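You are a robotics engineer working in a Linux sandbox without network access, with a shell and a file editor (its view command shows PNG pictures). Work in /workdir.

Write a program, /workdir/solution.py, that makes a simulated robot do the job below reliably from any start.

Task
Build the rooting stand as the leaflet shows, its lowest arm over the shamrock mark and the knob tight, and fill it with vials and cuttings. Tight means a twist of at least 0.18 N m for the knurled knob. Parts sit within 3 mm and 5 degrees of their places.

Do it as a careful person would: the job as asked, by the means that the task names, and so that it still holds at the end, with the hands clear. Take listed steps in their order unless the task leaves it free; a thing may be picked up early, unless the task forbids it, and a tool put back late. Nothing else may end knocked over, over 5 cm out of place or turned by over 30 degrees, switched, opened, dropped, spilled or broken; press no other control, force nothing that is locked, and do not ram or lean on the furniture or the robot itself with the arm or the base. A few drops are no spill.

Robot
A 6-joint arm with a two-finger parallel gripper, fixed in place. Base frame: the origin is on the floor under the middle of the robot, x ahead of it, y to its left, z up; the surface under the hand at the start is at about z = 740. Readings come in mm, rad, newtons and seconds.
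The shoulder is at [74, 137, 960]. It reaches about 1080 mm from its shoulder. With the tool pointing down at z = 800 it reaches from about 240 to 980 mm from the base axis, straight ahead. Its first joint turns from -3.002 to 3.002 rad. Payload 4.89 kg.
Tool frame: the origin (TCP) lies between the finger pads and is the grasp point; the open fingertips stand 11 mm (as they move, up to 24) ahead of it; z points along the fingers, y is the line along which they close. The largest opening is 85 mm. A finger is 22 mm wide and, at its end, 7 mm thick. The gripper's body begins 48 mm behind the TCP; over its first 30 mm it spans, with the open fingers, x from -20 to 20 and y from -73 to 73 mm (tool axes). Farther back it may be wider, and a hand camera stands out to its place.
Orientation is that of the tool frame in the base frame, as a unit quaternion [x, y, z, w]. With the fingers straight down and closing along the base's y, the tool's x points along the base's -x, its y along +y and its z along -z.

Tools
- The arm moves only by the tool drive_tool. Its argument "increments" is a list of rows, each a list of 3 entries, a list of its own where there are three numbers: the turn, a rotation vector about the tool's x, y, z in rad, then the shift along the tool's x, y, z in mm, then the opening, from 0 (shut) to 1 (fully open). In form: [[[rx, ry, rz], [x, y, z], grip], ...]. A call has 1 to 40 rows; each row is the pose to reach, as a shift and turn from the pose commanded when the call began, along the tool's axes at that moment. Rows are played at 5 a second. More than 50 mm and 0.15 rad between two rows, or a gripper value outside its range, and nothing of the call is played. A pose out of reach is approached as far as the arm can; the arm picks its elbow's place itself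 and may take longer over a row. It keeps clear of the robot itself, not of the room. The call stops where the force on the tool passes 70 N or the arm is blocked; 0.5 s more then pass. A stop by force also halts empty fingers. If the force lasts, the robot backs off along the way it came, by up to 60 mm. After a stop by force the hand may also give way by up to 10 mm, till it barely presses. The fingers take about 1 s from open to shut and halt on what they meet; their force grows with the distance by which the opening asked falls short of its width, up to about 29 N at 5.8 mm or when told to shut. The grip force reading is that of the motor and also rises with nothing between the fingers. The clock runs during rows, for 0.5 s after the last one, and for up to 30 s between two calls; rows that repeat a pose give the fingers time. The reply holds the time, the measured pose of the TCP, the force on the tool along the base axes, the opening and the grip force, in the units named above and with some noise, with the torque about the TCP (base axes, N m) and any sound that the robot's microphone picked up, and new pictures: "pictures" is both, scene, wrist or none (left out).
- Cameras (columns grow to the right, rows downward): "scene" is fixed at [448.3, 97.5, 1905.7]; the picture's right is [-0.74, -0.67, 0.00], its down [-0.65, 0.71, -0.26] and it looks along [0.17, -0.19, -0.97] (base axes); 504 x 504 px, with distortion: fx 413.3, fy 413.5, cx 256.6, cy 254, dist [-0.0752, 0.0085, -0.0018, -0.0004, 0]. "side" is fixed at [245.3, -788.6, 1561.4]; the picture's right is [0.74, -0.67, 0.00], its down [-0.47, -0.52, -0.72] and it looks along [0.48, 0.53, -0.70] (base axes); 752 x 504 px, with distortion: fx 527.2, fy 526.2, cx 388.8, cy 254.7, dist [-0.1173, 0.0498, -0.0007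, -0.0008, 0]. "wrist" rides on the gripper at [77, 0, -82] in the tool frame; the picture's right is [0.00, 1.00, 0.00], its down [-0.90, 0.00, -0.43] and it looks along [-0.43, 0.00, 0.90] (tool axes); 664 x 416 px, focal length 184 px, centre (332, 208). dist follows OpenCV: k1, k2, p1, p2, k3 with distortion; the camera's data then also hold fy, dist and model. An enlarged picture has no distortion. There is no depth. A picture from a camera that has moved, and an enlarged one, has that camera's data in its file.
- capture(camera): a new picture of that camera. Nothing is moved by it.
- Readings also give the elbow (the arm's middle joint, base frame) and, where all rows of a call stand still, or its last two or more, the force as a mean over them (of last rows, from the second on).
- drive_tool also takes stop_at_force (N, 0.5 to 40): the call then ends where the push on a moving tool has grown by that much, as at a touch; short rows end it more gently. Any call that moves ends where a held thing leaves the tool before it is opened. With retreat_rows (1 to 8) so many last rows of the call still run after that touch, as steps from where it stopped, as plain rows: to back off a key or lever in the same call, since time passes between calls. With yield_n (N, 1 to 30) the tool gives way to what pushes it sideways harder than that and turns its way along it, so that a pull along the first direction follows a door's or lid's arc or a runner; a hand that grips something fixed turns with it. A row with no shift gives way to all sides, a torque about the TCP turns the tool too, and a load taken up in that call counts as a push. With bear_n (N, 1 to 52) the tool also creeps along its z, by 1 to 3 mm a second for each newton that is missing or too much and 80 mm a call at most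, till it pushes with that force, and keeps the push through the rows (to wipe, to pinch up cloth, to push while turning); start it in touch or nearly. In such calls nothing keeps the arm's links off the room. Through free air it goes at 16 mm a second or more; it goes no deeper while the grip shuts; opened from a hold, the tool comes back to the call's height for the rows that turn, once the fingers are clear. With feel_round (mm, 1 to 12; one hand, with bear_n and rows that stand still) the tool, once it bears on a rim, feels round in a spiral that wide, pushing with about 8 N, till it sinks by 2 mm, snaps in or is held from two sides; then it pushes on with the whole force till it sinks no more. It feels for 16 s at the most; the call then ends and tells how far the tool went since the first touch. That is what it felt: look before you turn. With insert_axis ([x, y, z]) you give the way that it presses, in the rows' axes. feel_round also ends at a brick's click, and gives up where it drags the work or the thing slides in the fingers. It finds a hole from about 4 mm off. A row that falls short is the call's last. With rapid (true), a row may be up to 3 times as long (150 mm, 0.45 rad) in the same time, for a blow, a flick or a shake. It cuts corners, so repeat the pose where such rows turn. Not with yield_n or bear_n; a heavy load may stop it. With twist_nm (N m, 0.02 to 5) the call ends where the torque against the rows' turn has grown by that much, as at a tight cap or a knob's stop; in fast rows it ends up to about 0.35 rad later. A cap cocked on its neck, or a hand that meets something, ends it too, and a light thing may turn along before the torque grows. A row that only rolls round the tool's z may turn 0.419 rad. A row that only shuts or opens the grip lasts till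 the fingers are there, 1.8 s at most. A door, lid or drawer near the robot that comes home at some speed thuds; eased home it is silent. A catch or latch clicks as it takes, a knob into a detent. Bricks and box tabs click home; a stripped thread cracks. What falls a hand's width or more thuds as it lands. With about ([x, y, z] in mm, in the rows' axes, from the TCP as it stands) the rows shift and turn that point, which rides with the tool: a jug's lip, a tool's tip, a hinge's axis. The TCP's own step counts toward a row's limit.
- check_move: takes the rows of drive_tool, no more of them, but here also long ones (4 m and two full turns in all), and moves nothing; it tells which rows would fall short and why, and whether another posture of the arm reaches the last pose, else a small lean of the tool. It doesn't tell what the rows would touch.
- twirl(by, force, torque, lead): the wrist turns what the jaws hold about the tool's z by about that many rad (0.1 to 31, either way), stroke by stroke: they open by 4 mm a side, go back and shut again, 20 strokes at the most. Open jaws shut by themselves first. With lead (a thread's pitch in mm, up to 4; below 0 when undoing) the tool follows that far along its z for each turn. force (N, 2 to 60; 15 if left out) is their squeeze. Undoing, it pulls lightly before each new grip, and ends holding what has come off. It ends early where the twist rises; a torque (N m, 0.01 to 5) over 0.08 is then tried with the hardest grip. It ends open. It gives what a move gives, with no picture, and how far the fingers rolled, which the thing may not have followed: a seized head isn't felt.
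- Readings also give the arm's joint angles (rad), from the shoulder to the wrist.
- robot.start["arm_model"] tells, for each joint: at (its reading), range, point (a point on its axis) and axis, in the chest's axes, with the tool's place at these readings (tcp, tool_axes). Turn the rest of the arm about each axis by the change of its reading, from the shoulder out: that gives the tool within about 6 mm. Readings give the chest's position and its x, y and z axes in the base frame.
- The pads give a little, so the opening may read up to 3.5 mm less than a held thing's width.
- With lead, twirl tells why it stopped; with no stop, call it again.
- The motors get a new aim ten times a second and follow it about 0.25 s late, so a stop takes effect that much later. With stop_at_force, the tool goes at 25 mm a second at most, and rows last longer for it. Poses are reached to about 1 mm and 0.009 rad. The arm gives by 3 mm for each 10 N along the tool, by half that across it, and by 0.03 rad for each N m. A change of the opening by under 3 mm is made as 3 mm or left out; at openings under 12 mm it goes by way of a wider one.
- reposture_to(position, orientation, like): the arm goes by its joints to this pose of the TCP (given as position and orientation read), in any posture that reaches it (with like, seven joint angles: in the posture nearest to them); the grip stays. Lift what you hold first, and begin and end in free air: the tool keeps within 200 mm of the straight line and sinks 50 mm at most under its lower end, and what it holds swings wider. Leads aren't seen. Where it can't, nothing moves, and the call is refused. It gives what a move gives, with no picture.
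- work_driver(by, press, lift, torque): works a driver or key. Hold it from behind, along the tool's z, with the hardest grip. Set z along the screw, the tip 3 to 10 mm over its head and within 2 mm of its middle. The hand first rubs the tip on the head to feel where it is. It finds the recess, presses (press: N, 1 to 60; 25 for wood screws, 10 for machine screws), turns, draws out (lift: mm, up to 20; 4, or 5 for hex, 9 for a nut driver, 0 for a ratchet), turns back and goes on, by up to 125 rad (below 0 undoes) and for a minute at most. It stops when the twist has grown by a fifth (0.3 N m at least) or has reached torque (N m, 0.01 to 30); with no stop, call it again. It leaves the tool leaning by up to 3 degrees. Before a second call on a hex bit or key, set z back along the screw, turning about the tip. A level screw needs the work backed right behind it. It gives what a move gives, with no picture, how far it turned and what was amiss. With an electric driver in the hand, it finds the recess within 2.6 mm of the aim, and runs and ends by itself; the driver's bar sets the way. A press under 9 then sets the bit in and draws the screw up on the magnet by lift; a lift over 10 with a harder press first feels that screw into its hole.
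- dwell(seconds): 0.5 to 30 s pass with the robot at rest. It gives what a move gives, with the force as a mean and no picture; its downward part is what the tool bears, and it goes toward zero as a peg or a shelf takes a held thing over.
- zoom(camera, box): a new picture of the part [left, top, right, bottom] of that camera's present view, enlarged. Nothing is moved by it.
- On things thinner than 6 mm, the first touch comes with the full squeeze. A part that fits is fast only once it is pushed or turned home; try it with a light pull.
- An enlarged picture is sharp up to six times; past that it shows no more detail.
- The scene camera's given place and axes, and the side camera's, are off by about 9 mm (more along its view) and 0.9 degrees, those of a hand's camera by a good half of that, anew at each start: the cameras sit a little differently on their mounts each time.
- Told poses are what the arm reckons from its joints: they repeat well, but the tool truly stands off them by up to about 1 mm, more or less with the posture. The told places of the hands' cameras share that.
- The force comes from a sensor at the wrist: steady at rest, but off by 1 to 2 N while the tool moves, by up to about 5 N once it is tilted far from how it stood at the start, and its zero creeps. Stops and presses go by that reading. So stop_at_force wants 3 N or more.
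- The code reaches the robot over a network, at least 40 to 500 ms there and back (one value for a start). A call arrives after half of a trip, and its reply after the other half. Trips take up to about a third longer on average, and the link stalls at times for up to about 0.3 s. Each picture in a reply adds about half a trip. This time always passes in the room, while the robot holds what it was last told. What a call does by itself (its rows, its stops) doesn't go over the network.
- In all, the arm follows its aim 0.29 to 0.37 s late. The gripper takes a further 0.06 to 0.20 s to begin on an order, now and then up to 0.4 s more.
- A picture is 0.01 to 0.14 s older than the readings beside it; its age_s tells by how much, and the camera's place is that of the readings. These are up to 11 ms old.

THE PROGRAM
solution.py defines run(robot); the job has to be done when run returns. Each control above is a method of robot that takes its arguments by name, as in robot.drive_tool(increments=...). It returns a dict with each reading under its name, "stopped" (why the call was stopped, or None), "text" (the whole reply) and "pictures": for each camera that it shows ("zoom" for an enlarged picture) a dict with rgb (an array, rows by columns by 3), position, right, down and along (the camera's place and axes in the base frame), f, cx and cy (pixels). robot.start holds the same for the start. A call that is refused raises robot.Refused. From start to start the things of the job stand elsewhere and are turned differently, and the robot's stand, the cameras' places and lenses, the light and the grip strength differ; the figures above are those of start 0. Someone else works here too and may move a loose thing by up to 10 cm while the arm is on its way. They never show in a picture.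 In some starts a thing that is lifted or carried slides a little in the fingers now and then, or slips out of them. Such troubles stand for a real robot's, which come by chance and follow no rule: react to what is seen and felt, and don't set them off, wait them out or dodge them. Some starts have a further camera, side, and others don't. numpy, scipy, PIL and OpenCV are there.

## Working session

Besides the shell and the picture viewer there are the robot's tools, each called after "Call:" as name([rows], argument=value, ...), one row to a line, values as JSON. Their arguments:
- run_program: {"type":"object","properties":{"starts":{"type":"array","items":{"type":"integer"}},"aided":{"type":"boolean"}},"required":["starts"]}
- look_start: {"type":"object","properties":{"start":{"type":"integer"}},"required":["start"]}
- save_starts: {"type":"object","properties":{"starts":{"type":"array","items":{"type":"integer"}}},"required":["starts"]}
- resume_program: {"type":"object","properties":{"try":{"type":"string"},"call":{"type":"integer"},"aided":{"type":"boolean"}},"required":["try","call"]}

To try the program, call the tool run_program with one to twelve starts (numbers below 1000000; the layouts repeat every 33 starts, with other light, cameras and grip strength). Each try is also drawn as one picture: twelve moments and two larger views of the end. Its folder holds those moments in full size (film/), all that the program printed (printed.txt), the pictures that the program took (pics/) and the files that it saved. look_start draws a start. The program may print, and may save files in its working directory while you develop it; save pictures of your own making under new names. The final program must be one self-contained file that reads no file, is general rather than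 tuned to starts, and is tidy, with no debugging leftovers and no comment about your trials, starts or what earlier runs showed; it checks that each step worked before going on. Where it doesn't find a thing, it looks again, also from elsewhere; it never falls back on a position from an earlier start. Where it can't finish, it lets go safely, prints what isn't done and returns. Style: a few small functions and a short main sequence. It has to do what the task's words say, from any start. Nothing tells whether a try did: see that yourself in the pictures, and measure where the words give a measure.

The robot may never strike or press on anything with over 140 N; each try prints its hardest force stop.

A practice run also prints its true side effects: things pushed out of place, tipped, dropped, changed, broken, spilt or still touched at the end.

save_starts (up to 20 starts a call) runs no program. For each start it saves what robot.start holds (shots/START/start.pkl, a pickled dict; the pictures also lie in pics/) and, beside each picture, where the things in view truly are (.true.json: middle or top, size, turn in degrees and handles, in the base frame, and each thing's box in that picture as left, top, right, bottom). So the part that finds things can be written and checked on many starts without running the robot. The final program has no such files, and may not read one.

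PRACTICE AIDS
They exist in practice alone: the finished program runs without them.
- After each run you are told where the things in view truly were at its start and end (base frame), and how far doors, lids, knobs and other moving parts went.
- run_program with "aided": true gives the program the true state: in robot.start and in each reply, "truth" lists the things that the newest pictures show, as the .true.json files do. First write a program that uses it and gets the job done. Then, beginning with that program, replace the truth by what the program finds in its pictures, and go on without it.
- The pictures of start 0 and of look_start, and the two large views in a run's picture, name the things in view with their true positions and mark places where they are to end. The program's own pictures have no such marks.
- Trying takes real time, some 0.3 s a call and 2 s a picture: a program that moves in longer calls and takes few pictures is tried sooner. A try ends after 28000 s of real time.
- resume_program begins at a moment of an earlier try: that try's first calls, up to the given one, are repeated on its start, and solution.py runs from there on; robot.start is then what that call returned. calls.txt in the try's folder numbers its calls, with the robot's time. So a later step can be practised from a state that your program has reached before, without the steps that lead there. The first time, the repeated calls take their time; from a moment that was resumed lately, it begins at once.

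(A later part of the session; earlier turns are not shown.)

```bash
cd /workdir && cat dev/p4_find.py dev/p5_hand.py
```

```text
# ---------------------------------------------------------------- finding things

# The ways in which each kind can rest on a table, as tilts of its axis.
RESTS = {"foot": (0,), "tall rack": (0,), "low rack": (0,), "arm": (0,), "collar": (0, 180), "washer": (0,), "sleeve": (0, 90),
         "spacer": (0, 90), "knob": (0, 90, 180), "vial": (0, 87)}
ON_TABLE = (15, 15, 0.3, 0.3, 0.3, 15)
CELL = 3.0


def vote(views, points, colour, screens=()):
    """The share of the views that show a colour at the points."""
    total, count = np.zeros((2, *points.shape[:-1]), np.float32)
    for view in views:
        shown = unhidden(view, points, screens)
        if shown.any():
            total[shown] += view.likeness(view.sample(points)[shown], colour)
            count += shown
    return total / np.maximum(count, min(2, len(views)))


class Patch:
    """A square of the table's plane as some views show it."""

    def __init__(self, views, centre, radius, level, screens=()):
        steps = np.arange(-radius, radius, CELL)
        self.views, self.level, self.screens = views, level, screens
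        self.points = np.stack(np.broadcast_arrays(centre[0] + steps, centre[1] + steps[:, None], level), -1)
        self.grey = vote(views, self.points, "table", screens)
        self.table = ndimage.uniform_filter(self.grey, int(150 / CELL)) > 0.2

    def votes(self, colour, height):
        return vote(self.views, self.points + height * UP, colour, self.screens)

    def peaks(self, answers, least):
        """Places on the table where a stack of answers peaks, each with the layer that peaks there."""
        best = answers.max(0) * self.table
        tops = np.argwhere((best == ndimage.maximum_filter(best, int(33 / CELL))) & (best > least))
        return [(self.points[i, j], answers[:, i, j].argmax()) for i, j in tops[np.argsort(-best[tuple(tops.T)])[:10]]]


def stencil(points):
    """A filter that answers to a patch with this outline."""
    half = int(abs(points[:, :2]).max() / CELL) + 4
    patch = np.zeros((2 * half + 1,) * 2, np.uint8)
    cv2.fillConvexPoly(patch, cv2.convexHull(np.round(points[:, :2] / CELL + half).astype(np.int32)), 1)
    border = cv2.dilate(patch, np.ones((5, 5), np.uint8)) - patch
    return patch / patch.sum() - border / border.sum()


def resting(kind, tilt):
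    """The pose of a thing that rests at a tilt with its middle over the origin; leaves give way."""
    shape = SHAPES[kind]
    pose = turn("y", tilt) @ shift(*-shape.middle)
    return shift(z=-min(apply(pose, solid.corners)[:, 2].min() for solid in shape.solids if solid.crisp)) @ pose


def guess_resting(kind, patch):
    """Rough poses for things of a kind that rest on the table."""
    shape = SHAPES[kind]
    for tilt in RESTS[kind]:
        rest = resting(kind, tilt)
        body = apply(rest, shape.solids[0].corners if tilt % 180 == 0 else shape.cloud)
        votes = patch.votes(shape.colour, 0.8 * body[:, 2].max())
        yaws = range(0, 180, 10) if shape.high[0] > 80 or tilt % 180 else [0]
        answers = np.array([cv2.filter2D(votes, -1, stencil(apply(turn("z", yaw), body))) for yaw in yaws])
        for place, k in patch.peaks(answers, 0.3):
            for spin in (0, 180) if kind == "arm" or (tilt % 180 and kind in ("vial", "knob")) else (0,):
                yield Thing(kind, shift(*place) @ turn("z", yaws[k] + spin) @ rest)


def guess_cuttings(kind, patch):
    """Rough poses for cuttings in any position: leaves first, then the cork and stem that go with them."""
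    colour, heights, views = SHAPES[kind].solids[-1].colour, range(12, 110, 16), patch.views
    votes = np.array([patch.votes(colour, height) ** 2 for height in heights])
    answers = ndimage.gaussian_filter(votes, (0, 2, 2)) - ndimage.gaussian_filter(votes, (0, 8, 8))
    yaw, tilt = np.array([(yaw, tilt) for tilt in range(0, 121, 8)
                          for yaw in np.linspace(0, 360, 1 + int(45 * np.sin(np.radians(tilt))), endpoint=False)]).T
    turns = turn("z", yaw) @ turn("y", tilt)
    cork = np.vstack([circle(9, -3)[:-1:6], circle(9, 3)[3::6], np.outer([-12, 0], UP)])
    stem, leaves = np.outer(np.arange(-36, -19, 4), UP), np.outer(np.arange(18, 50, 4), UP)
    for place, k in patch.peaks(answers, 0.12):
        poses = np.vstack([shift(*place + heights[k] * UP) @ turns @ shift(z=-way) for way in (24, 32, 40, 48)])
        poses = poses[poses[:, 2, 3] > patch.level + 8]
        for _ in range(2):
            corks = vote(views, apply(poses, cork), "oak", patch.screens).mean(1)
            scores = (corks ** 2 + 0.4 * vote(views, apply(poses, stem), "stem", patch.screens).mean(1)
                      + 0.4 * vote(views, apply(poses, leaves), colour, patch.screens).mean(1))
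            best = poses[scores.argmax()]
            near = turns[turns[:, :3, 2] @ best[:3, 2] > 0.9]
            poses = np.vstack([shift(*best[:3, 3] + offset) @ near for offset in itertools.product((-4, 0, 4), repeat=3)])
        yield Thing(kind, best @ shift(z=-7))


def landmarks(views):
    """Places of the features that two views have in common."""
    sift, marks, found = cv2.SIFT_create(1500, contrastThreshold=0.02), [], [np.zeros((0, 3))]
    for view in views:
        keys, codes = sift.detectAndCompute(cv2.cvtColor(view.rgb, cv2.COLOR_RGB2GRAY), None)
        if len(keys) > 2:
            rays = np.insert((cv2.KeyPoint_convert(keys) - view.centre - PIXEL_ORIGIN) / view.focal, 2, 1, axis=1)
            marks.append((view.pose[:3, 3], rays @ view.pose[:3, :3].T / norm(rays, axis=1, keepdims=True), codes))
    for (eye, rays, codes), (other_eye, other_rays, other_codes) in itertools.combinations(marks, 2):
        pairs = [(a.queryIdx, a.trainIdx) for a, b in cv2.BFMatcher().knnMatch(codes, other_codes, 2)
                 if a.distance < 0.8 * b.distance]
        first, second = np.array(pairs, int).reshape(-1, 2).T
        across, between = np.cross(rays[first], other_rays[second]), other_eye - eye
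        sine = norm(across, axis=1) + 1e-9
        way = (np.cross(between, other_rays[second]) * across).sum(1) / sine ** 2
        meet = (sine > 0.15) & (abs(across @ between) < 2 * sine) & (way > 100)
        found.append((eye + rays[first] * way[:, None])[meet])
    return np.vstack(found)


def find_leaflet(views, level):
    """The leaning board that carries most of the features above the table, or None."""
    points, best = landmarks(views) - level * UP, np.zeros((0, 3))
    points = points[(points[:, 2] > 30) & (points[:, 2] < 260)]
    for yaw in range(360):
        lean = turn("z", yaw) @ turn("y", -30)
        local = points @ lean[:3, :3]
        for axis, extent in ((0, 8), (1, 390)) if len(local) else ():
            local = local[np.argsort(local[:, axis])]
            ends = np.searchsorted(local[:, axis], local[:, axis] + extent)
            first = (ends - np.arange(len(ends))).argmax()
            local = local[first:ends[first]]
        if len(local) > len(best):
            best, facing = local, yaw
    if len(best) < 20:
        return None
    place = shift(np.median(best[:, 0]) / np.cos(np.radians(30)), np.percentile(best[:, 1], (1, 99)).mean(), level)
    return fit(Thing("leaflet", turn("z", facing) @ place), views, (2, 30, 0.3, 0.3, 0.3, 1), reaches=(30, 20, 10))


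def find_foot(patch, stand=()):
    """The foot's best match on a patch; stand is the foot as last seen, with the parts on it."""
    marks = [("green", [solid.corners.mean(0) for solid in SHAPES["foot"].solids[-3:]])]
    marks += [("oak", apply(inv(stand[0].pose) @ part.pose, np.outer((30, 40, 50), (1, 0, 0)) + 12 * UP))
              for part in stand if part.kind == "arm"]
    feet = []
    for foot in guess_resting("foot", patch):
        poses = foot.pose @ turn("z", np.arange(0, 360, 3))
        scores = sum(vote(patch.views, apply(poses, np.array(points)), colour).mean(1) for colour, points in marks)
        foot.pose = poses[scores.argmax()]
        riders = [Thing(part.kind, foot.pose @ inv(stand[0].pose) @ part.pose) for part in stand[1:]]
        feet.append(fit(foot, patch.views, ON_TABLE, patch.screens, (12, 8, 4, 2, 1), riders))
    return max(feet, key=lambda foot: foot.support, default=None)


def slack_of(kind):
    return ON_TABLE if kind in RESTS else (8, 8, 8, 15, 15, 15)


def clash(thing, other):
    """Whether two things would take up the same room."""
    if norm(thing.middle - other.middle) > thing.shape.radius + other.shape.radius:
        return False
    for first, second in ((thing, other), (other, thing)):
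        corners = first.shape.solids[0].corners
        if (second.depth(apply(first.pose, (corners + corners.mean(0)) / 2)) > 0.5).mean() > 0.15:
            return True
    return False


def detect(kinds, patch, known):
    """The things of these kinds on a patch that are not known yet, the best matches first."""
    guesses = []
    for kind in kinds:
        for thing in (guess_resting if kind in RESTS else guess_cuttings)(kind, patch):
            if not any(clash(thing, other) for other in known):
                guesses.append(fit(thing, patch.views, slack_of(kind), known, reaches=(10, 5, 2, 1)))
    found = []
    for thing in sorted(guesses, key=lambda guess: 0.12 * (guess.pose[2, 2] < -0.9) - guess.support):
        if thing.support > 0.45 and not any(clash(thing, other) for other in (*known, *found)):
            found.append(thing)
    return found


# ---------------------------------------------------------------- moving

OPEN = 85.0
SPARE = 14.0    # how much wider than a thing the fingers open
CHANCE = np.random.default_rng(0)


class Setback(Exception):
    """A step went wrong in a way that a fresh look and another try may mend."""


class Blocked(Setback):
    """The hand did not get where it was sent."""


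class Unfinished(Exception):
    """The job cannot be finished."""


def line(start, end, step):
    """Poses on the straight way to end, no more than step mm apart."""
    move = unscrew(inv(start) @ end)
    count = int(max(norm(move[:3]) / step, norm(move[3:]) * 330 / step)) + 1
    return [start @ screw(move * k / count) for k in range(1, count + 1)]


def hand_spheres(opening):
    """The hand as spheres (x, y, z, radius) in the tool frame, with a little to spare except at the pads."""
    tip, half = fingertip(opening), opening / 2
    finger = [(x, half + 3.5, tip - back, 3.5) for x in (-8, 0, 8) for back in (3, 9, 16, 23, 30)]
    finger += [(x, half + out, tip - back, 8) for x in (-7, 7) for out, back in ((8, 30), (9, 40), (17, 44), (24, 52))]
    finger += [(x, half * share + 12, tip * share - 77 + 32 * share, 9) for x in (-12, 12) for share in (0.3, 0.6, 0.85)]
    finger += [(0, 0.6 * half + 38, 0.5 * tip - 58, 16), (0, 58, -70 - half / 3, 16), (0, 36, -82, 22)]
    body = [(0, 0, z, 42) for z in (-105, -130, -155)] + [(0, 0, z, 57) for z in (-190, -228, -262)]
    body += [(80, 0, -90, 25), (52, 0, -106, 22)] + [(-47, y, z, 20) for y in (-8, 8) for z in (-77, -103)]
    return np.array(finger + [(x, -y, z, r) for x, y, z, r in finger] + body)


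FOREARM = np.array([(0, -3, z, 64) for z in range(-375, 0, 25)] + [(0, y, 0, 80) for y in (0, 50)]
                   + [(0, y, -392, 84) for y in (0, 70, 140)])
WRIST = np.array([(-15, 0, 0, 66), (25, 0, 0, 66), (60, 0, 0, 58), (0, -40, 0, 68)])


class Hand:
    """The robot's controls in terms of tool poses.

    The load is the held thing, posed in the tool frame; lost is a thing that has left the fingers, where it did so.
    """

    def __init__(self, robot):
        self.robot, self.arm, self.camera = robot, Kinematics(robot.start), Camera()
        self.opening, self.load, self.lost = OPEN, None, None
        self.note(robot.start)

    def note(self, reply):
        self.pose = screw(np.r_[reply["position"], Rotation.from_quat(reply["orientation"]).as_rotvec()])
        self.width, self.squeeze = reply["width"], reply["finger_force"]
        self.force, self.twist = np.array(reply["force"]), reply["wrist_torque"][2]
        press = reply.get("text", "").partition("hardest press")[2][:40]  # dev
        if press != getattr(self, "press", ""): self.press = press; trace("PRESS", press); print("PRESS", press)  # dev
        return reply

    @property
    def held(self):
        """The load in the base frame, as a list of one thing or none."""
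        return [Thing(self.load.kind, self.pose @ self.load.pose)] if self.load else []

    @property
    def span(self):
        return self.width if self.load else self.opening

    def drive(self, moves, **options):
        rows = [[move[3:].tolist(), move[:3].tolist(), self.opening / OPEN] for move in moves]
        try:
            return self.note(self.robot.drive_tool(increments=rows, **options))
        except self.robot.Refused as refusal:
            raise Blocked(f"a move was refused: {refusal}") from None

    def play(self, poses, **options):
        """Drives through poses; returns why it was stopped, or None."""
        tolerance = 9
        for _ in range(20):
            moves = [unscrew(inv(self.pose) @ pose) for pose in poses[:40]]
            moves = moves[:1] + list(itertools.takewhile(lambda move: norm(move[3:]) < 2.5, moves[1:]))
            idle, reply = self.force, self.drive(moves, **options)
            misses = np.array([unscrew(inv(pose) @ self.pose) for pose in poses[:len(moves)]])
            miss, alarm = misses[-1], "left the tool" in str(reply["stopped"])
            trace("  play", len(moves), *options.values(), reply["position"], "miss", miss[:3], np.degrees(miss[3:]), "F", self.force, "T", reply["wrist_torque"], "w", self.width, self.squeeze, "t", reply["clock"], reply["stopped"] or "", reply.get("sound") or "")  # dev
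            if self.load and self.load.kind not in CUTTINGS and self.width < self.opening + 2:
                self.unload()
                raise Setback("it slipped out")
            if self.load and alarm:
                self.measure_load()
                nearest = norm(misses * (1, 1, 1, 330, 330, 330), axis=1).argmin()
                poses = [*line(self.pose, poses[nearest], 30), *poses[nearest + 1:]]
            elif reply["stopped"]:
                return reply["stopped"]
            elif norm(miss[:3]) < 4 and norm(miss[3:]) < 0.03:
                poses = poses[len(moves):]
                if not len(poses):
                    return None
            elif norm(self.force - idle) > 8:
                self.drive([miss * min(1, 0.3 * norm(self.force - idle) / norm(miss[:3]), 0.1 / norm(miss[3:]))] * 2)
                break
            elif norm(miss[:3]) < tolerance:
                poses, tolerance = poses[len(moves) - 1:], 0
            else:
                break
        trace("SHORT", reply["text"].split("chest axes")[-1][50:].replace("\n", " | "))  # dev
        return "fell short"

    def glide(self, path):
        if self.play([*path, path[-1], path[-1]]):
            raise Blocked("the way was blocked")

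    def move(self, *poses, step=30):
        """Straight moves through free air."""
        self.glide([pose for start, end in zip((self.pose, *poses), poses) for pose in line(start, end, step)])

    def feel(self, pose, step, force):
        """A straight move that ends at a touch; returns whether it did."""
        return bool(self.play(line(self.pose, pose, step), stop_at_force=force))

    def unload(self):
        """Gives up the load; the fingers open with the next move."""
        self.lost, self.load, self.opening = self.held[0], None, min(self.opening + 9 + SPARE, OPEN)

    def set_fingers(self, opening):
        self.opening = opening
        for _ in range(3):
            before = self.width
            self.play([self.pose] * 3)
            if abs(self.width - before) < 1:
                break

    def measure_load(self, views=()):
        """Corrects the held thing's pose in the fingers, where it may have slid or swung."""
        views, (start,) = views or [self.shoot(self.pose[:3, 3], 30, True)], self.held

        def refit(pose, slack, reaches):
            return fit(Thing(start.kind, pose), views, slack, reaches=reaches, held=True)

        best = refit(start.pose, (2, 0.3, 2, 0.5, 2, 0.5), (3, 2, 1))
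        narrow = best.support  # dev
        if best.support < 0.6:
            guesses = [refit(shift(z=-drop) @ self.pose @ turn("y", swing) @ self.load.pose, (5, 0.5, 5, 2, 12, 2), (8, 4, 2, 1))
                       for drop, swing in ((0, 0), (7, 0), (0, -15), (0, 15))]
            rival = max(guesses, key=lambda guess: guess.support)
            best = rival if rival.support > max(best.support + 0.12, 0.55) else best
        change = unscrew(inv(self.pose) @ best.pose @ inv(self.load.pose))  # dev
        trace("load", narrow, best.support, (inv(self.pose) @ best.pose - self.load.pose)[:3, 3], np.degrees(change[3:]))  # dev
        if best.support > 0.3:
            self.load.pose = inv(self.pose) @ best.pose
        elif self.squeeze < 0.6:
            self.unload()
            raise Setback("the fingers are empty")

    def sees(self, tool, points, screens):
        """The share of some points that the camera would see from a tool pose, past the gripper and its load."""
        view = View(self.robot.start["pictures"]["wrist"], self.camera, tool, self.span)
        return unhidden(view, points, [*screens, *(Thing(load.kind, tool @ self.load.pose) for load in self.held)]).mean()

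    def shoot(self, centre=None, radius=None, fingers=False):
        """A view of a ball of some radius and perhaps of what the fingers hold, or else of all that lies ahead."""
        box, size = np.array([132.0, 0, 532, 250]), np.array([664, 416])
        if centre is not None:
            corners, focal = [], self.robot.start["pictures"]["wrist"]["f"]
            for middle, reach in [(centre, radius)] + [(apply(self.pose, 14 * UP)[0], 38)] * fingers:
                local = apply(inv(self.pose @ self.camera.mount), middle)[0]
                depth = max(local[2], 1)
                corners += [focal * (local[:2] + side * reach * norm(local) / depth) / depth for side in (-1, 1)]
            half = size / 2 * np.clip((np.ptp(corners, axis=0) / size).max(), 1 / 6, 1)
            middle = np.clip((np.min(corners, 0) + np.max(corners, 0) + size) / 2, half, size - half)
            box = np.r_[middle - half, middle + half]
        picture = self.robot.zoom(camera="wrist", box=box.tolist())["pictures"]["zoom"]
        keep(picture, self)  # dev
        return View(picture, self.camera, self.pose, self.width)


class Room:
    """The free room among some things, above a floor."""

    def __init__(self, arm, things, floor):
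        self.arm, self.floor = arm, floor
        self.tree = cKDTree(np.vstack([np.zeros((1, 3))] + [thing.cloud for thing in things]), 32, balanced_tree=False)

    def gaps(self, tools, opening, load=None):
        """For tool poses: the least gap (negative where blocked or out of reach), and how awkward each is."""
        angles, hand = self.arm.joints(tools), hand_spheres(opening)
        if load is not None:
            points = np.unique((load.cloud / 8).round(), axis=0) * 8
            hand = np.vstack([hand, np.insert(points, 3, 5, axis=1)])
        heights = tools[:, 2, :3] @ hand[:, :3].T + tools[:, 2, 3:] - hand[:, 3] - self.floor
        least, cost = np.where(np.isnan(angles[:, 0]), -99, heights.min(1)), np.zeros(len(tools))
        free = least > -2
        if free.any():
            parts = (FOREARM, WRIST, hand)
            centres = np.hstack([apply(frame, part[:, :3]) for frame, part in zip(self.arm.frames(angles[free]), parts)])
            radii, gaps = np.vstack(parts)[:, 3], centres[..., 2] - self.floor
            for group, reach in ((radii < 10, 32), (radii >= 10, 110)):
                gaps[:, group] = np.minimum(gaps[:, group], self.tree.query(centres[:, group], distance_upper_bound=reach)[0])
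            least[free] = (gaps - radii).min(1)
            crowding = np.clip(1 - (gaps - radii) / np.clip(2 * radii, 5, 30), 0, 2) ** 3
            cost[free] = crowding.sum(1) + 2 * self.arm.strain(angles[free])
        return least, cost

    def cost(self, stages, gap):
        """How awkward tool poses are, summed over stages of (poses, opening); infinite where the gap is too small."""
        total = np.zeros(len(stages[0][0]))
        for tools, opening in stages:
            alive = np.isfinite(total)
            least, cost = self.gaps(tools[alive], opening)
            total[alive] += np.where(least > gap, cost / len(stages), np.inf)
        return total

    def swing(self, start, end, step):
        """Poses no more than step mm apart: straight on where that needs no turn, else as the joints would go."""
        ends = self.arm.joints(np.array([start, end]))
        straight = np.allclose(start[:3, :3], end[:3, :3]) and np.isfinite(self.arm.joints(np.array(line(start, end, 10)))).all()
        if straight or np.isnan(ends).any():
            return np.array(line(start, end, step))
        poses = self.arm.frames(np.linspace(*ends, 200))[2]
        moves = inv(poses[:-1]) @ poses[1:]
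        way = np.maximum(norm(moves[:, :3, 3], axis=1), 330 * Rotation.from_matrix(moves[:, :3, :3]).magnitude())
        way = np.r_[0, np.cumsum(way + 1e-9)]
        shares = np.interp(np.linspace(0, way[-1], int(way[-1] / step) + 2), way, np.linspace(0, 1, 200))[1:]
        return self.arm.frames(ends[0] + np.outer(shares, ends[1] - ends[0]))[2]

    def through(self, stops, step):
        return np.vstack([stops[:1], *(self.swing(a, b, step) for a, b in zip(stops, stops[1:]) if not np.allclose(a, b))])

    def lifted(self, pose, height):
        """A pose raised to a height, straight up if the arm can reach that."""
        rise, inward = max(height - pose[2, 3], 0), (self.arm.shoulder - pose[:3, 3]) * (1, 1, 0)
        options = [shift(*rise * UP + share * inward) @ pose for share in (0, 0.05, -0.1, 0.1, -0.2, 0.2, 0.3)]
        return next((option for option in options if not np.isnan(self.arm.joints(option)).any()), pose)

    def route(self, start, end, opening, load, headroom):
        """A path from start to end: up, across above headroom and down, bent at random where that is too tight."""
        ends = np.array([start, end])
        end_gaps = self.gaps(ends, opening, load)[0]

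        def rated(stops):
            path = self.through(stops, 10)
            gaps, away = self.gaps(path, opening, load)[0], norm(path[:, None, :3, 3] - ends[:, :3, 3], axis=2)
            lack = np.minimum(0.9 * end_gaps.clip(-6) - 1 + 0.1 * away, 25).min(1) - gaps
            return (lack.clip(0, 45) ** 2).sum() + (headroom - stops[2:4, 2, 3]).clip(0).sum(), gaps.min(), stops

        best = (np.inf,)
        for trial in range(300):
            if trial < 8:
                stops = np.array([start, start, *(self.lifted(pose, headroom + 50 * trial) for pose in ends), end, end])
            else:
                stops, size = best[2].copy(), CHANCE.choice((12, 30, 70))
                stops[CHANCE.integers(1, 5)] @= screw(CHANCE.normal(size=6) * np.repeat((size, size / 400), 3))
            best = min(best, rated(stops), key=lambda rating: rating[0])
            if best[0] <= trial / 2:
                break
        trace("  route", trial, best[0], best[1], end_gaps) if trial > 7 else 0  # dev
        if best[1] < min(end_gaps.min() - 1.5, 1):
            raise Blocked("there is no free way")
        return self.through(best[2], 45)
```

```bash
cd /workdir && cat dev/p6_bench.py dev/p7_plan.py
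```

```text
# ---------------------------------------------------------------- keeping track of the table

RACKS = ("tall rack", "low rack")
PARTS = ("arm", "collar", "washer", "sleeve", "spacer", "knob", "vial")
LEAFLET_TOP = 260


class Bench:
    """What is known of the table: the stand (foot first), the loose things and the leaflet."""

    def __init__(self, hand):
        self.hand, self.level, self.stand, self.loose, self.boards, self.failed = hand, 740.0, [], [], None, []
        scene = hand.robot.start["pictures"]["scene"]
        aim = scene["position"] + np.multiply(scene["along"], (self.level - scene["position"][2]) / scene["along"][2])
        self.facing = np.clip(bearing(aim - hand.arm.shoulder), -62, 62)
        self.centre, self.sways = self.polar(self.facing, 600, 0)[:3, 3], itertools.cycle((0, 9, -9, 20, -20))

    @property
    def things(self):
        return [*self.stand, *self.loose, *(self.boards or ())]

    @property
    def screens(self):
        return self.things + self.hand.held

    @property
    def firm(self):
        """The stand's parts that keep their shape and place; arms droop until the knob clamps them."""
        clamped = any(part.kind == "knob" for part in self.stand)
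        return [part for part in self.stand if part.kind not in CUTTINGS and (clamped or part.kind != "arm")]

    def room(self, without=None):
        floor = self.level + (LEAFLET_TOP if self.boards is None else 0)
        return Room(self.hand.arm, [thing for thing in self.things if thing is not without], floor)

    def neighbours(self, things):
        """The other parts and cuttings that lie close to some things, the nearest first."""
        around = Room(self.hand.arm, things, self.level).tree
        gaps = {other: around.query(other.cloud)[0].min() for other in self.loose if other.kind not in RACKS}
        return [other for other in sorted(gaps, key=gaps.get) if gaps[other] < 50 and other not in things]

    def distrust(self, tools):
        """A cost for tool poses near those that have failed."""
        total = np.zeros(len(tools))
        for pose in self.failed:
            near = norm(tools[:, :3, 3] - pose[:3, 3], axis=1) < 25
            total += 2.0 * near * ramp((tools[:, :3, :3] * pose[:3, :3]).sum((1, 2)), 2.8, 0.3)
        return total

    def polar(self, azimuth, radius, height):
        return shift(*self.hand.arm.shoulder[:2], self.level + height) @ turn("z", azimuth) @ shift(radius)

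    def first_free(self, poses, gap=5):
        """The first of some poses at which the hand stands free, or None."""
        gaps = self.room().gaps(np.array(poses), self.hand.span, self.hand.load)[0]
        return poses[np.argmax(gaps > gap)] if gaps.max() > gap else None

    def vantage(self, options, points, gap, screens=()):
        """Of some poses, each with a cost, the free one that best shows the points, or None."""
        options = sorted(options, key=lambda option: option[1] - 200 * self.hand.sees(option[0], points, screens))
        return self.first_free([pose for pose, _ in options], gap)

    def travel(self, pose):
        """Goes to a pose; a long way leads over whatever may have been put on the table meanwhile."""
        hand = self.hand
        hang = max([55] + [hand.pose[2, 3] - thing.cloud[:, 2].min() for thing in hand.held])
        tallest = SHAPES["foot" if len(self.stand) == 1 else "vial"].high[2]
        far = norm(pose[:2, 3] - hand.pose[:2, 3]) > 110
        hand.glide(self.room().route(hand.pose, pose, hand.span, hand.load, self.level + (tallest + hang + 20) * far))

    def visit(self, poses, *aim):
        """Views from those of the poses that can be reached."""
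        views = []
        for pose in poses:
            if self.first_free([pose]) is not None:
                with contextlib.suppress(Blocked):
                    self.travel(pose)
                    views.append(self.hand.shoot(*aim))
        if not views:
            raise Setback("there is no place to look from")
        return views

    def survey_views(self):
        """Views of the whole table, from other places each time."""
        facing = self.facing + next(self.sways)
        rings = ((480, 180, 0, (-51, -17, 17, 51)), (720, 180, -5, (46, 23, 0, -23, -46)),
                 (800, 20, 10, (-40, -20, 0, 20, 40)))
        return self.visit([self.polar(facing + azimuth, radius, 370) @ pointing(heading, tilt)
                           for radius, heading, tilt, azimuths in rings for azimuth in azimuths])

    def round_views(self, centre, distance, radius, count=6):
        """Views of a centre, with the camera aimed at it from several sides."""
        azimuth, poses = bearing(centre - self.hand.arm.shoulder), []
        for heading, tilts in ((60, (45, 60)), (90, (0, 25)), (135, (-5, -20)), (180, (0, -20)), (270, (0, 25)), (300, (45, 60))):
            lenses = pointing(azimuth + heading, np.array(tilts)) @ self.hand.camera.mount
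            lenses[:, :3, 3] = centre - distance * lenses[:, :3, 2]
            poses.append(self.first_free(lenses @ inv(self.hand.camera.mount)))
        poses = [pose for pose in poses if pose is not None]
        return self.visit([poses[k] for k in np.unique(np.arange(count) * len(poses) // count) if poses], centre, radius)

    def learn_grey(self, views, centre):
        points = centre + np.insert(np.stack(grid(*[np.arange(-250, 250, 8.0)] * 2), -1), 2, 0, axis=1)[None]
        self.hand.camera.grey = np.median(np.vstack([tint(view.sample(points))[view.shows(points)] for view in views]), 0)

    def get_bearings(self):
        """Finds the foot and the camera's true place, then maps everything."""
        hand = self.hand
        hand.set_fingers(OPEN)
        views = self.survey_views()
        self.learn_grey(views, self.centre)
        foot = find_foot(Patch(views, self.centre, 600, self.level))
        if foot is None:
            raise Setback("the foot is not to be seen")
        close = self.round_views(foot.middle, 335, 125)
        self.learn_grey(close, foot.pose[:3, 3])
        foot = find_foot(Patch(close, foot.middle, 220, self.level)) or foot
        for some in (close, close + views):
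            calibrate(hand.camera, foot, some)
        fit(foot, close, (3, 3, 1, 0.01, 0.01, 3), reaches=(2, 1))
        trace("calibrated", foot.support, foot.pose[:3, 3], unscrew(inv(Camera().mount) @ hand.camera.mount), "facing", self.facing)  # dev
        if foot.support < 0.65:
            raise Setback("the foot's pictures do not agree")
        self.level, self.stand = foot.pose[2, 3], [foot]
        self.boards = [board for board in [find_leaflet(views + close, self.level)] if board]
        self.map(views + close, self.centre, 720)

    def map(self, views, centre, radius):
        """Replaces what is known of the loose things within a square."""
        whole = radius > 500
        self.loose = [thing for thing in self.loose if abs(thing.middle - centre)[:2].max() > radius - 50
                      or thing.kind in RACKS and not whole and self.is_there(thing, views)]
        patch = Patch(views, centre, radius, self.level, self.boards)
        for kinds in (RACKS, PARTS, CUTTINGS):
            self.loose += detect(kinds, patch, self.things)
        if whole:
            self.spots = patch.points[::10, ::10][ndimage.minimum_filter(patch.grey, 45)[::10, ::10] > 0.5]
        trace("map", [(thing.kind, thing.middle.round(), round(thing.support, 2)) for thing in self.things if abs(thing.middle - centre)[:2].max() < radius])  # dev

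    def is_there(self, thing, views):
        """False if the views show that a thing has gone from its place."""
        sure = np.hstack([measure(thing, view, set(self.screens) - {thing}, 2.5)[3] for view in views])
        return len(sure) < 30 or sure.mean() > 0.35

    def stand_is_there(self, views):
        return all(self.is_there(part, views) for part in self.firm if part.kind in ("foot", "arm"))

    def rescan(self, centre):
        """Looks anew at what lies around a place."""
        centre = np.r_[centre[:2], self.level]
        views = self.round_views(centre, 380, 230, 4)
        if not self.stand_is_there(views):
            self.find_stand()
        self.map(views, centre, 210)

    def survey(self):
        """Looks anew at the whole table."""
        views = self.survey_views()
        if not self.stand_is_there(views):
            self.find_stand()
        self.map(views, self.centre, 720)

    def find_stand(self):
        """Finds the stand after it has been moved."""
        views = self.round_views(self.stand[0].middle, 400, 210)
        foot = find_foot(Patch(views, self.stand[0].middle, 260, self.level, self.hand.held), self.stand)
        if foot is None or foot.support < 0.5:
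            raise Setback("the stand is not to be seen")
        move = foot.pose @ inv(self.stand[0].pose)
        trace("stand moved", foot.support, foot.pose[:3, 3], unscrew(inv(self.stand[0].pose) @ foot.pose))  # dev
        for part in self.stand:
            part.pose = move @ part.pose

    def check_stand(self, views):
        """If the views show that the stand has been moved, finds it and calls for a new plan."""
        if not self.stand_is_there(views):
            self.find_stand()
            raise Setback("the stand has been moved")

    def refit_stand(self, views):
        """Corrects small errors in the stand's pose."""
        (foot, *firm), before = self.firm, self.stand[0].pose
        fit(foot, views, (3, 3, 0.3, 0.01, 0.01, 0.7), self.screens, (6, 3, 2, 1), firm)
        for part in set(self.stand[1:]) - set(firm):
            part.pose = foot.pose @ inv(before) @ part.pose
        trace("stand", foot.support, unscrew(inv(before) @ foot.pose)[:3], np.degrees(unscrew(inv(before) @ foot.pose)[5]))  # dev


# ---------------------------------------------------------------- choosing grips

BACK = 45.0     # how far from a thing the hand stands before and after gripping it
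DETOUR = 12.0   # the cost of putting a thing down for another grip


def pad_chord(grip, width, wall):
    """How much of the wall's line of contact is sure to lie on the pads."""
    heights = np.arange(wall[0], wall[1], 0.25)
    lines = np.stack(np.broadcast_arrays(np.array([[-1.0], [1.0]]), 0, heights), -1)
    x, _, z = np.moveaxis(apply(inv(grip), lines), -1, 0)
    return 0.25 * ((abs(x) < 11) & (z < fingertip(width)) & (z > fingertip(width) - 36)).all(0).sum()


def arm_spots(askew):
    """Where the fingers may close on an arm, squarely or askew, and at what cost."""
    if not askew:
        return [(shift(place), place / 40) for place in range(0, 61, 15)]
    return [(shift(36 + place, place * skew / 165) @ turn("z", skew), abs(skew) / 5)
            for place in (-26, 0, 26) for skew in (-60, -45, -30, -15, 15, 30, 45, 60) if place or abs(skew) < 60]


class Hold:
    """The grips for a kind of thing as tool poses in its frame, the best first.

    The pads close across width on the wall between two heights, their lowest corner at one of the given heights.
    A cutting's soft plug is only just squeezed. Grips that are askew only serve to fetch an arm closer.
    """

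    def __init__(self, kind, width, wall, heights, best_tilts, spare=SPARE, askew=False):
        self.width, self.opening, self.askew, options = width, width + spare, askew, []
        self.shut = width - (1.3 if kind in CUTTINGS else 9)
        self.spins = turn("z", np.arange(0, 360, 360 if kind == "arm" else 12))
        for tilt, height, depth in itertools.product(range(-126, 127, 9), heights, (0, -3, -6, 4)):
            side = 1 if tilt >= 0 else -1
            corner = shift(side * (min(0.23 * (abs(tilt) - 48), 9) + depth), 0, height)
            grip = corner @ pointing(0, tilt) @ shift(11 * side, 0, -fingertip(width))
            chord, cost = pad_chord(grip, width, wall), abs(np.subtract(best_tilts, tilt)).min() / 50
            if kind == "arm" and depth == 0:
                options += [(spot @ turn("z", way) @ grip, cost + extra) for spot, extra in arm_spots(askew) for way in (0, 180)]
            elif kind != "arm" and chord >= 3:
                options.append((grip, cost + 8 / min(chord, 12) + abs(depth) / 8))
        grips, costs = map(np.array, zip(*options))
        spheres = hand_spheres(self.opening if askew else width)
        squeeze = spheres[:, 3] - cKDTree(SHAPES[kind].cloud).query(apply(grips, spheres[:, :3]))[0]
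        costs += np.clip(squeeze - 0.7, 0, None).sum(1) / 3
        self.grips, self.costs = grips[np.argsort(costs)], np.sort(costs)


GRIPS = {"collar": (44, (0, 6.5), [1.5], [54]), "washer": (31.6, (1, 8), [1.5], [45]),
         "spacer": (28, (1, 15), [3], [50]), "sleeve": (28, (1, 39), [14, 24], [54]),
         "knob": (31.6, (0, 17), [6], [0]), "arm": (35.6, (0, 12), [1.5], [45]), "vial": (30, (60, 72), [62], [0]),
         "spider": (26, (0, 13.5), [2], [-72, 85]), "purple": (26, (0, 13.5), [2], [-72, 85])}
HOLDS = {kind: Hold(kind, *grip) for kind, grip in GRIPS.items()}
REVERSIBLE = ("sleeve", "spacer", "washer", "arm")


class Step:
    """A thing to put on the stand: its seat on an earlier step's thing, and how far above the seat it comes free."""

    def __init__(self, kind, host, seat, way):
        self.kind, self.host, self.seat, self.way = kind, host, seat, way
        self.thing, self.tries = None, 0

    @property
    def target(self):
        return self.host.thing.pose @ self.seat


def raised(poses, height):
    return shift(z=height) @ poses


def backed(poses, way=BACK):
    return poses @ shift(z=-way)


def frames_of(thing):
    """The poses that describe a thing equally well; the first spin has the y axis level."""
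    poses = [thing.pose]
    if thing.kind in REVERSIBLE and thing.pose[2, 2] < 0.7:
        poses.append(thing.pose @ shift(z=thing.shape.high[2]) @ turn("x", 180))
    if thing.kind != "arm":
        poses = [pose @ turn("z", bearing(pose[2, :2])) for pose in poses]
    return np.vstack([pose @ HOLDS[thing.kind].spins for pose in poses])


def holds_for(kind):
    """The usual grips, then those of last resort."""
    yield HOLDS[kind]
    yield Hold(kind, *GRIPS[kind], spare=6)
    if kind == "arm":
        yield Hold(kind, *GRIPS[kind][:2], [3], [45], spare=49, askew=True)


def pick_costs(bench, room, hold, tools, gap=0.3):
    stages = [(tools, hold.width)] + [(backed(tools, way), hold.opening) for way in (0, 20, BACK)]
    return room.cost(stages + [(raised(tools, height), hold.width) for height in (20, BACK)], gap) + bench.distrust(tools)


def place_costs(bench, room, step, tools, gap=0.3):
    width = HOLDS[step.kind].width
    stages = [(raised(tools, height), width) for height in np.linspace(0, step.way + 15, 3 + int(step.way / 40))]
    costs = room.cost(stages + [(backed(tools, way), width + SPARE) for way in (0, 20, BACK)], gap)
    if step.kind == "knob":
        costs[(norm(tools[:, :2, 3] - step.target[:2, 3], axis=1) > 2.5) | (tools[:, 2, 2] > -0.997)] = np.inf
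    return costs + bench.distrust(tools)


def pairs(frames, grips):
    return (frames[:, None] @ grips).reshape(-1, 4, 4)


def choose_pick(bench, things, hold, step):
    """The cost, thing, frame and grip of the best way to take one of some things, for a step or for none."""
    room, best, placing = bench.room(), (np.inf, None, None, None), np.zeros(1)
    rooms = [bench.room(without=thing) for thing in things]
    for first in range(0, len(hold.grips), 10):
        grips, costs = hold.grips[first:first + 10], hold.costs[first:first + 10]
        if costs[0] + 1 > best[0]:
            break
        if step:
            placing = place_costs(bench, room, step, pairs(step.target @ hold.spins, grips)).reshape(-1, len(grips)).min(0)
        for thing, around in zip(things, rooms):
            frames = frames_of(thing)
            totals = pick_costs(bench, around, hold, pairs(frames, grips)).reshape(-1, len(grips))
            totals += costs + np.minimum(placing, DETOUR) + 20 * max(0.7 - thing.support, 0)
            i, j = np.unravel_index(totals.argmin(), totals.shape)
            if totals[i, j] < best[0]:
                best = (totals[i, j], thing, frames[i], grips[j])
                note = (thing.kind, thing.middle.round(), "cost", best[0], "grip", costs[j], "place", placing[j % len(placing)], "tilt", round(bearing([-grips[j, 2, 2], grips[j, 2, 0]])), "at", grips[j, :3, 3].round())  # dev
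    if best[1]: trace("choice", *note)  # dev
    return best
```

```bash
cd /workdir && ls runs/033_start4 && grep -v "view \|  play" runs/033_start4/trace.txt | grep -n "STEP 8" | head -3; grep -v "view \|  play" runs/033_start4/trace.txt | awk '/STEP 8 arm 0/,0' | cut -c1-400 | head -40; cat dev/t19.py; cat dev/t5.py; cat dev/rp.py
```

```text
calls.txt
film
film.png
pics
printed.txt
solution.py
trace.txt
views.pkl
80: 879 STEP 8 arm 0
86: 904 STEP 8 arm 1
89: 975 STEP 8 arm 2
 879 STEP 8 arm 0
 880 choice arm [344.0, 965.0, 746.0] cost 12.43 grip 12.00 place 0.00 tilt 45 at [15.0, -1.0, 27.0]
 887 homing 0.93 0.93 [0.37, -0.22, -0.08] []
 889 homing 0.50 0.00 [0.37, -0.17, -0.15] [arm]
 904 map [[arm [393.0, 1047.0, 746.0] 0.78]]
 904 SETBACK things are not where they were
 904 STEP 8 arm 1
 975 map [[foot [388.0, 553.0, 838.0] 0.53] [collar [388.0, 553.0, 772.0] 0.00] [sleeve [388.0, 553.0, 798.0] 0.00] [arm [358.0, 531.0, 824.0] 0.00] [spacer [388.0, 553.0, 838.0] 0.00] [arm [410.0, 523.0, 852.0] 0.00] [spacer [388.0, 553.0, 866.0] 0.00] [arm [418.0, 575.0, 880.0] 0.00] [spacer [388.0, 553.0, 894.0] 0.00] [tall rack [685.0, 302.0, 761.0] 0.91] [low rack [612.0, 385.0, 756.0] 0.81] 
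 975 SETBACK none is to be seen or reached
 975 STEP 8 arm 2
1065 map [[foot [388.0, 553.0, 838.0] 0.53] [collar [388.0, 553.0, 772.0] 0.00] [sleeve [388.0, 553.0, 798.0] 0.00] [arm [358.0, 531.0, 824.0] 0.00] [spacer [388.0, 553.0, 838.0] 0.00] [arm [410.0, 523.0, 852.0] 0.00] [spacer [388.0, 553.0, 866.0] 0.00] [arm [418.0, 575.0, 880.0] 0.00] [spacer [388.0, 553.0, 894.0] 0.00] [tall rack [685.0, 302.0, 761.0] 0.93] [low rack [612.0, 385.0, 756.0] 0.84] 
1065 SETBACK none is to be seen or reached
1065 STEP 8 arm 3
1136 map [[foot [388.0, 553.0, 838.0] 0.53] [collar [388.0, 553.0, 772.0] 0.00] [sleeve [388.0, 553.0, 798.0] 0.00] [arm [358.0, 531.0, 824.0] 0.00] [spacer [388.0, 553.0, 838.0] 0.00] [arm [410.0, 523.0, 852.0] 0.00] [spacer [388.0, 553.0, 866.0] 0.00] [arm [418.0, 575.0, 880.0] 0.00] [spacer [388.0, 553.0, 894.0] 0.00] [tall rack [685.0, 302.0, 761.0] 0.94] [low rack [612.0, 385.0, 756.0] 0.83] 
1136 SETBACK none is to be seen or reached
1136 STEP 8 arm 4
1212 map [[foot [388.0, 553.0, 838.0] 0.53] [collar [388.0, 553.0, 772.0] 0.00] [sleeve [388.0, 553.0, 798.0] 0.00] [arm [358.0, 531.0, 824.0] 0.00] [spacer [388.0, 553.0, 838.0] 0.00] [arm [410.0, 523.0, 852.0] 0.00] [spacer [388.0, 553.0, 866.0] 0.00] [arm [418.0, 575.0, 880.0] 0.00] [spacer [388.0, 553.0, 894.0] 0.00] [tall rack [685.0, 302.0, 761.0] 0.94] [low rack [612.0, 385.0, 756.0] 0.85] 
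1212 SETBACK none is to be seen or reached
1212 STEP 8 arm 5
1286 map [[foot [388.0, 553.0, 838.0] 0.53] [collar [388.0, 553.0, 772.0] 0.00] [sleeve [388.0, 553.0, 798.0] 0.00] [arm [358.0, 531.0, 824.0] 0.00] [spacer [388.0, 553.0, 838.0] 0.00] [arm [410.0, 523.0, 852.0] 0.00] [spacer [388.0, 553.0, 866.0] 0.00] [arm [418.0, 575.0, 880.0] 0.00] [spacer [388.0, 553.0, 894.0] 0.00] [tall rack [685.0, 302.0, 761.0] 0.91] [low rack [612.0, 385.0, 756.0] 0.86] 
1286 SETBACK none is to be seen or reached
1286 STEP 8 arm 6
1359 map [[foot [388.0, 553.0, 838.0] 0.53] [collar [388.0, 553.0, 772.0] 0.00] [sleeve [388.0, 553.0, 798.0] 0.00] [arm [358.0, 531.0, 824.0] 0.00] [spacer [388.0, 553.0, 838.0] 0.00] [arm [410.0, 523.0, 852.0] 0.00] [spacer [388.0, 553.0, 866.0] 0.00] [arm [418.0, 575.0, 880.0] 0.00] [spacer [388.0, 553.0, 894.0] 0.00] [tall rack [685.0, 302.0, 761.0] 0.91] [low rack [612.0, 385.0, 756.0] 0.82] 
1359 SETBACK none is to be seen or reached
1359 STEP 8 arm 7
1431 map [[foot [388.0, 553.0, 838.0] 0.53] [collar [388.0, 553.0, 772.0] 0.00] [sleeve [388.0, 553.0, 798.0] 0.00] [arm [358.0, 531.0, 824.0] 0.00] [spacer [388.0, 553.0, 838.0] 0.00] [arm [410.0, 523.0, 852.0] 0.00] [spacer [388.0, 553.0, 866.0] 0.00] [arm [418.0, 575.0, 880.0] 0.00] [spacer [388.0, 553.0, 894.0] 0.00] [tall rack [685.0, 302.0, 761.0] 0.94] [low rack [612.0, 385.0, 756.0] 0.82] 
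1431 SETBACK none is to be seen or reached
1431 STEP 8 arm 8
1503 map [[foot [388.0, 553.0, 838.0] 0.53] [collar [388.0, 553.0, 772.0] 0.00] [sleeve [388.0, 553.0, 798.0] 0.00] [arm [358.0, 531.0, 824.0] 0.00] [spacer [388.0, 553.0, 838.0] 0.00] [arm [410.0, 523.0, 852.0] 0.00] [spacer [388.0, 553.0, 866.0] 0.00] [arm [418.0, 575.0, 880.0] 0.00] [spacer [388.0, 553.0, 894.0] 0.00] [tall rack [685.0, 302.0, 761.0] 0.94] [low rack [612.0, 385.0, 756.0] 0.85] 
1503 SETBACK none is to be seen or reached
1503 STEP 8 arm 9
1577 map [[foot [388.0, 553.0, 838.0] 0.53] [collar [388.0, 553.0, 772.0] 0.00] [sleeve [388.0, 553.0, 798.0] 0.00] [arm [358.0, 531.0, 824.0] 0.00] [spacer [388.0, 553.0, 838.0] 0.00] [arm [410.0, 523.0, 852.0] 0.00] [spacer [388.0, 553.0, 866.0] 0.00] [arm [418.0, 575.0, 880.0] 0.00] [spacer [388.0, 553.0, 894.0] 0.00] [tall rack [685.0, 302.0, 761.0] 0.95] [low rack [612.0, 385.0, 756.0] 0.84] 
1577 SETBACK none is to be seen or reached
1577 STEP 8 arm 10
1648 map [[foot [388.0, 553.0, 838.0] 0.53] [collar [388.0, 553.0, 772.0] 0.00] [sleeve [388.0, 553.0, 798.0] 0.00] [arm [358.0, 531.0, 824.0] 0.00] [spacer [388.0, 553.0, 838.0] 0.00] [arm [410.0, 523.0, 852.0] 0.00] [spacer [388.0, 553.0, 866.0] 0.00] [arm [418.0, 575.0, 880.0] 0.00] [spacer [388.0, 553.0, 894.0] 0.00] [tall rack [685.0, 302.0, 761.0] 0.93] [low rack [612.0, 385.0, 756.0] 0.86] 
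1648 SETBACK none is to be seen or reached
1648 STEP 8 arm 11
1718 map [[foot [388.0, 553.0, 838.0] 0.53] [collar [388.0, 553.0, 772.0] 0.00] [sleeve [388.0, 553.0, 798.0] 0.00] [arm [358.0, 531.0, 824.0] 0.00] [spacer [388.0, 553.0, 838.0] 0.00] [arm [410.0, 523.0, 852.0] 0.00] [spacer [388.0, 553.0, 866.0] 0.00] [arm [418.0, 575.0, 880.0] 0.00] [spacer [388.0, 553.0, 894.0] 0.00] [tall rack [685.0, 302.0, 761.0] 0.92] [low rack [612.0, 385.0, 756.0] 0.84] 
1718 SETBACK none is to be seen or reached
exec(open('dev/t5.py').read())
from collections import Counter
np.set_printoptions(precision=0,suppress=True,linewidth=200)
for f in sorted(glob.glob('/tmp/none_*.pkl')):
    run,s,kind,level,G=pickle.load(open(f,'rb')); b=fake_bench(run,s); b.stand,b.loose,b.boards=([Thing(*x) for x in g] for g in G)
    t=[o for o in b.loose if o.kind==kind][0]; room=b.room(without=t)
    print(f,kind,t.middle,'axis',round((bearing(t.pose[:2,0 if kind=='arm' else 2])-bearing(t.middle[:2]-(60,0))+180)%360-180),'up',round(t.pose[2,2],1))
    for hold in holds_for(kind):
        tools=pairs(frames_of(t),hold.grips)
        stages=[(tools, hold.width)] + [(backed(tools, way), hold.opening) for way in (0, 20, BACK)]+[(raised(tools, h), hold.width) for h in (20, BACK)]
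        ok=~np.isnan(b.hand.arm.joints(tools)[:,0])
        if not ok.any(): print('  none reachable'); continue
        g=np.array([room.gaps(p[ok],o)[0] for p,o in stages]); i=g.min(0).argmax(); k=g[:,i].argmin(); tool=stages[k][0][ok][i]; q=b.hand.arm.joints(tool); w=(99,'')
        if not np.isnan(q).any():
          for name,frame,part in zip('FWH',b.hand.arm.frames(q),(FOREARM,WRIST,hand_spheres(stages[k][1]))):
            c=apply(frame,part[:,:3]); w=min(w,(round((c[:,2]-part[:,3]).min()-level),name+'floor'))
            for o in b.things:
                if o is not t: w=min(w,(round((cKDTree(o.cloud).query(c)[0]-part[:,3]).min()),name+o.kind[:4]))
        print('  ',ok.sum(),g[:,i],w,q, 'best at grip only',g[:4].min(0).max().round())
exec(open('dev/rp.py').read())
class FakeRobot: pass
def fake_bench(run,s,rec=-1):
    R=records(run,s); rb=FakeRobot(); rb.start=start_of(s); b=Bench(Hand(rb)); st=R[rec]['state']
    b.level=st['level']; b.stand,b.loose,b.boards=(things(st,(k,)) for k in ('stand','loose','boards'))
    for t in b.things: t.support=.8
    return b
STACK=[("collar",26,0),("sleeve",38,0),("arm",78,0),("spacer",90,0),("arm",106,90),("spacer",118,0),("arm",134,180),("spacer",146,0),("arm",162,270),("washer",174,0),("knob",183,0)]
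def mksteps(foot):
    base=Step('foot',None,None,0); base.thing=foot
    st=[Step(k,base,shift(z=h)@turn('z',y),195.5-h) for k,h,y in STACK]
    vi=[Step('vial',a,shift(75,0,-48),60) for a in st if a.kind=='arm']
    return st+vi+[Step(k,v,shift(z=72),33) for k,v in zip(CUTTINGS*2,vi)]
if len(sys.argv)>1 and sys.argv[0].endswith('t5.py'):
  print({k:len(h.grips) for k,h in HOLDS.items()})
  for a in sys.argv[1:]:
    run,s=map(int,a.split(':')); b=fake_bench(run,s); out=[]; t0=time.time()
    for step in mksteps(b.stand[0]):
        log=[]; trace=lambda *a: log.append(a)
        c,t,fr,gr=choose_pick(b,step)
        if t is None: out.append(step.kind+':none'+str([(int(norm(t.middle[:2]-(60,0))),int((bearing(t.pose[:3,0 if t.kind=='arm' else 2])-bearing(t.middle-(60,0,0))+180)%360-180)) for t in b.loose if t.kind==step.kind])); step.thing=Thing(step.kind,step.target); continue
        l=log[-1]
        c>5 and out.append('%s%d %.1f/%.1f t%d r%d'%(step.kind,len(b.stand),c,l[8],l[10],norm(t.middle[:2]-(60,0))))
        b.loose.remove(t); step.thing=Thing(step.kind,step.target); b.stand.append(step.thing)
    print(s,'%ds'%(time.time()-t0),' | '.join(out),flush=True)
import glob, os
def trace(*a): pass
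def keep(*a): pass
for f in sorted(glob.glob('dev/p[1-9]_*.py'))+['dev/dbg.py']: exec(compile(open(f).read(),f,'exec'))
def records(run,s):
    R=[]
    with open(f'runs/{run:03d}_start{s}/views.pkl','rb') as f:
        while True:
            try: R.append(pickle.load(f))
            except EOFError: return R
def mkview(r,cam):
    p=dict(r['pic']); p['rgb']=cv2.imdecode(p['rgb'],1); return View(p,cam,r['tool'],r['width'])
def start_of(s): return pickle.load(open(f'shots/{s if s<20 else 0}/start.pkl','rb'))
def load(run,s):
    R=records(run,s); cam=Camera(); cam.mount,cam.grey=R[-1]['mount'],R[-1]['grey']
    return R,cam,[mkview(r,cam) for r in R]
def things(st,keys=('stand','loose','boards')): return [Thing(k,p) for key in keys for k,p in st[key]]
def truth(s):
    T={}
    for f in glob.glob(f'shots/{s%33}/pics/*.true.json'):
        for t in json.load(open(f))['things']: T[(t['name'],round(t['centre'][0]/10),round(t['centre'][1]/10))]=t
    return list(T.values())
```

```bash
cd /workdir && awk '/STEP 8 arm 0/,/STEP 8 arm 1/' runs/033_start4/trace.txt | cut -c1-260; cat dev/show.py; cat runs/033_start4/printed.txt | tail -30 | cut -c1-300
```

```text
 879 STEP 8 arm 0
 880 choice arm [344.0, 965.0, 746.0] cost 12.43 grip 12.00 place 0.00 tilt 45 at [15.0, -1.0, 27.0]
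 884   play 22 [421.10 682.50 971.50] miss [-0.69, 0.68, 0.55] [0.04, 0.19, -0.08] F [0.0, -0.7, -0.7] T [0.12 -0.03 0.02] w 85.10 0.10 t 447.40  
 886   play 21 [338.20 828.10 830.10] miss [0.32, -0.15, -0.48] [0.37, -0.2, 0.1] F [0.3, -2.2, 3.6] T [0.12 0.29 0.23] w 85.10 0.00 t 452.40  
 887 view 67
 887 homing 0.93 0.93 [0.37, -0.22, -0.08] []
 889   play 10 [336.90 939.60 799.00] miss [0.44, 0.08, 0.34] [-0.04, 0.2, -0.06] F [0.0, -2.6, 3.4] T [0.16 0.23 0.25] w 85.10 0.00 t 455.30  
 889 view 68
 889 homing 0.50 0.00 [0.37, -0.17, -0.15] [arm]
 892   play 24 [388.90 914.70 908.80] miss [-0.45, 0.03, -0.35] [-0.04, -0.18, 0.18] F [1.2, -0.7, -0.6] T [0.14 0.13 0.06] w 85.10 0.10 t 461.10  
 894   play 19 [426.40 875.40 982.20] miss [0.21, -0.02, 0.2] [0.04, -0.22, -0.11] F [1.2, -1.1, -3.0] T [0.34 0.33 0.01] w 85.10 0.00 t 465.60  
 894 view 69
 896   play 16 [197.70 882.90 954.00] miss [-0.06, 0.01, -0.74] [0.3, 0.23, 0.01] F [0.8, -1.2, 0.7] T [0.17 0.10 0.07] w 85.10 0.10 t 469.70  
 897 view 70
 898   play 9 [298.60 804.20 952.70] miss [-0.04, 0.43, 0.63] [-0.12, -0.23, -0.01] F [0.6, -0.7, 0.0] T [0.09 0.04 0.04] w 85.10 0.00 t 472.40  
 899 view 71
 901   play 20 [224.80 938.90 982.00] miss [0.07, 0.09, 0.34] [-0.01, -0.14, -0.05] F [0.5, -1.6, 3.2] T [0.16 0.31 0.18] w 85.10 0.10 t 477.20  
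 903 view 72
 904 map [[arm [393.0, 1047.0, 746.0] 0.78]]
 904 SETBACK things are not where they were
 904 STEP 8 arm 1
exec(open('dev/rp.py').read())
def show(run,s,n,R=None,reach=1.5):
    R=R or records(run,s); r=R[n]; cam=Camera(); cam.mount,cam.grey=r['mount'],r['grey']; v=mkview(r,cam)
    T=things(r['state'])+([Thing(r['load'][0],r['tool']@r['load'][1])] if r['load'] else [])
    im=overlay(v,[t for t in T if t.kind!='leaflet'],reach,1,T); cv2.putText(im,f'{s}:{n}',(5,20),0,.7,(255,255,0),2); return im
if sys.argv[0].endswith('show.py'):
    ims=[]; C={}
    for a in sys.argv[2:]:
        s,ns=a.split(':'); R=records(int(sys.argv[1]),int(s)); ims+=[show(0,s,int(n),R) for n in ns.split(',')]
    sheet(ims,'pics/a.png',3 if len(ims)!=4 else 2)
8 arm things are not where they were
8 arm none is to be seen or reached
8 arm none is to be seen or reached
8 arm none is to be seen or reached
8 arm none is to be seen or reached
8 arm none is to be seen or reached
8 arm none is to be seen or reached
8 arm none is to be seen or reached
8 arm none is to be seen or reached
8 arm none is to be seen or reached
8 arm none is to be seen or reached
8 arm none is to be seen or reached
Stopped, as arm: none is to be seen or reached. Not done: arm, washer, knob, vial, vial, vial, vial, spider, purple, spider, purple.
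```

```bash
cd /workdir && python3 dev/show.py 33 4:67,68,69,70,71,72
```

```text
(no output)
```

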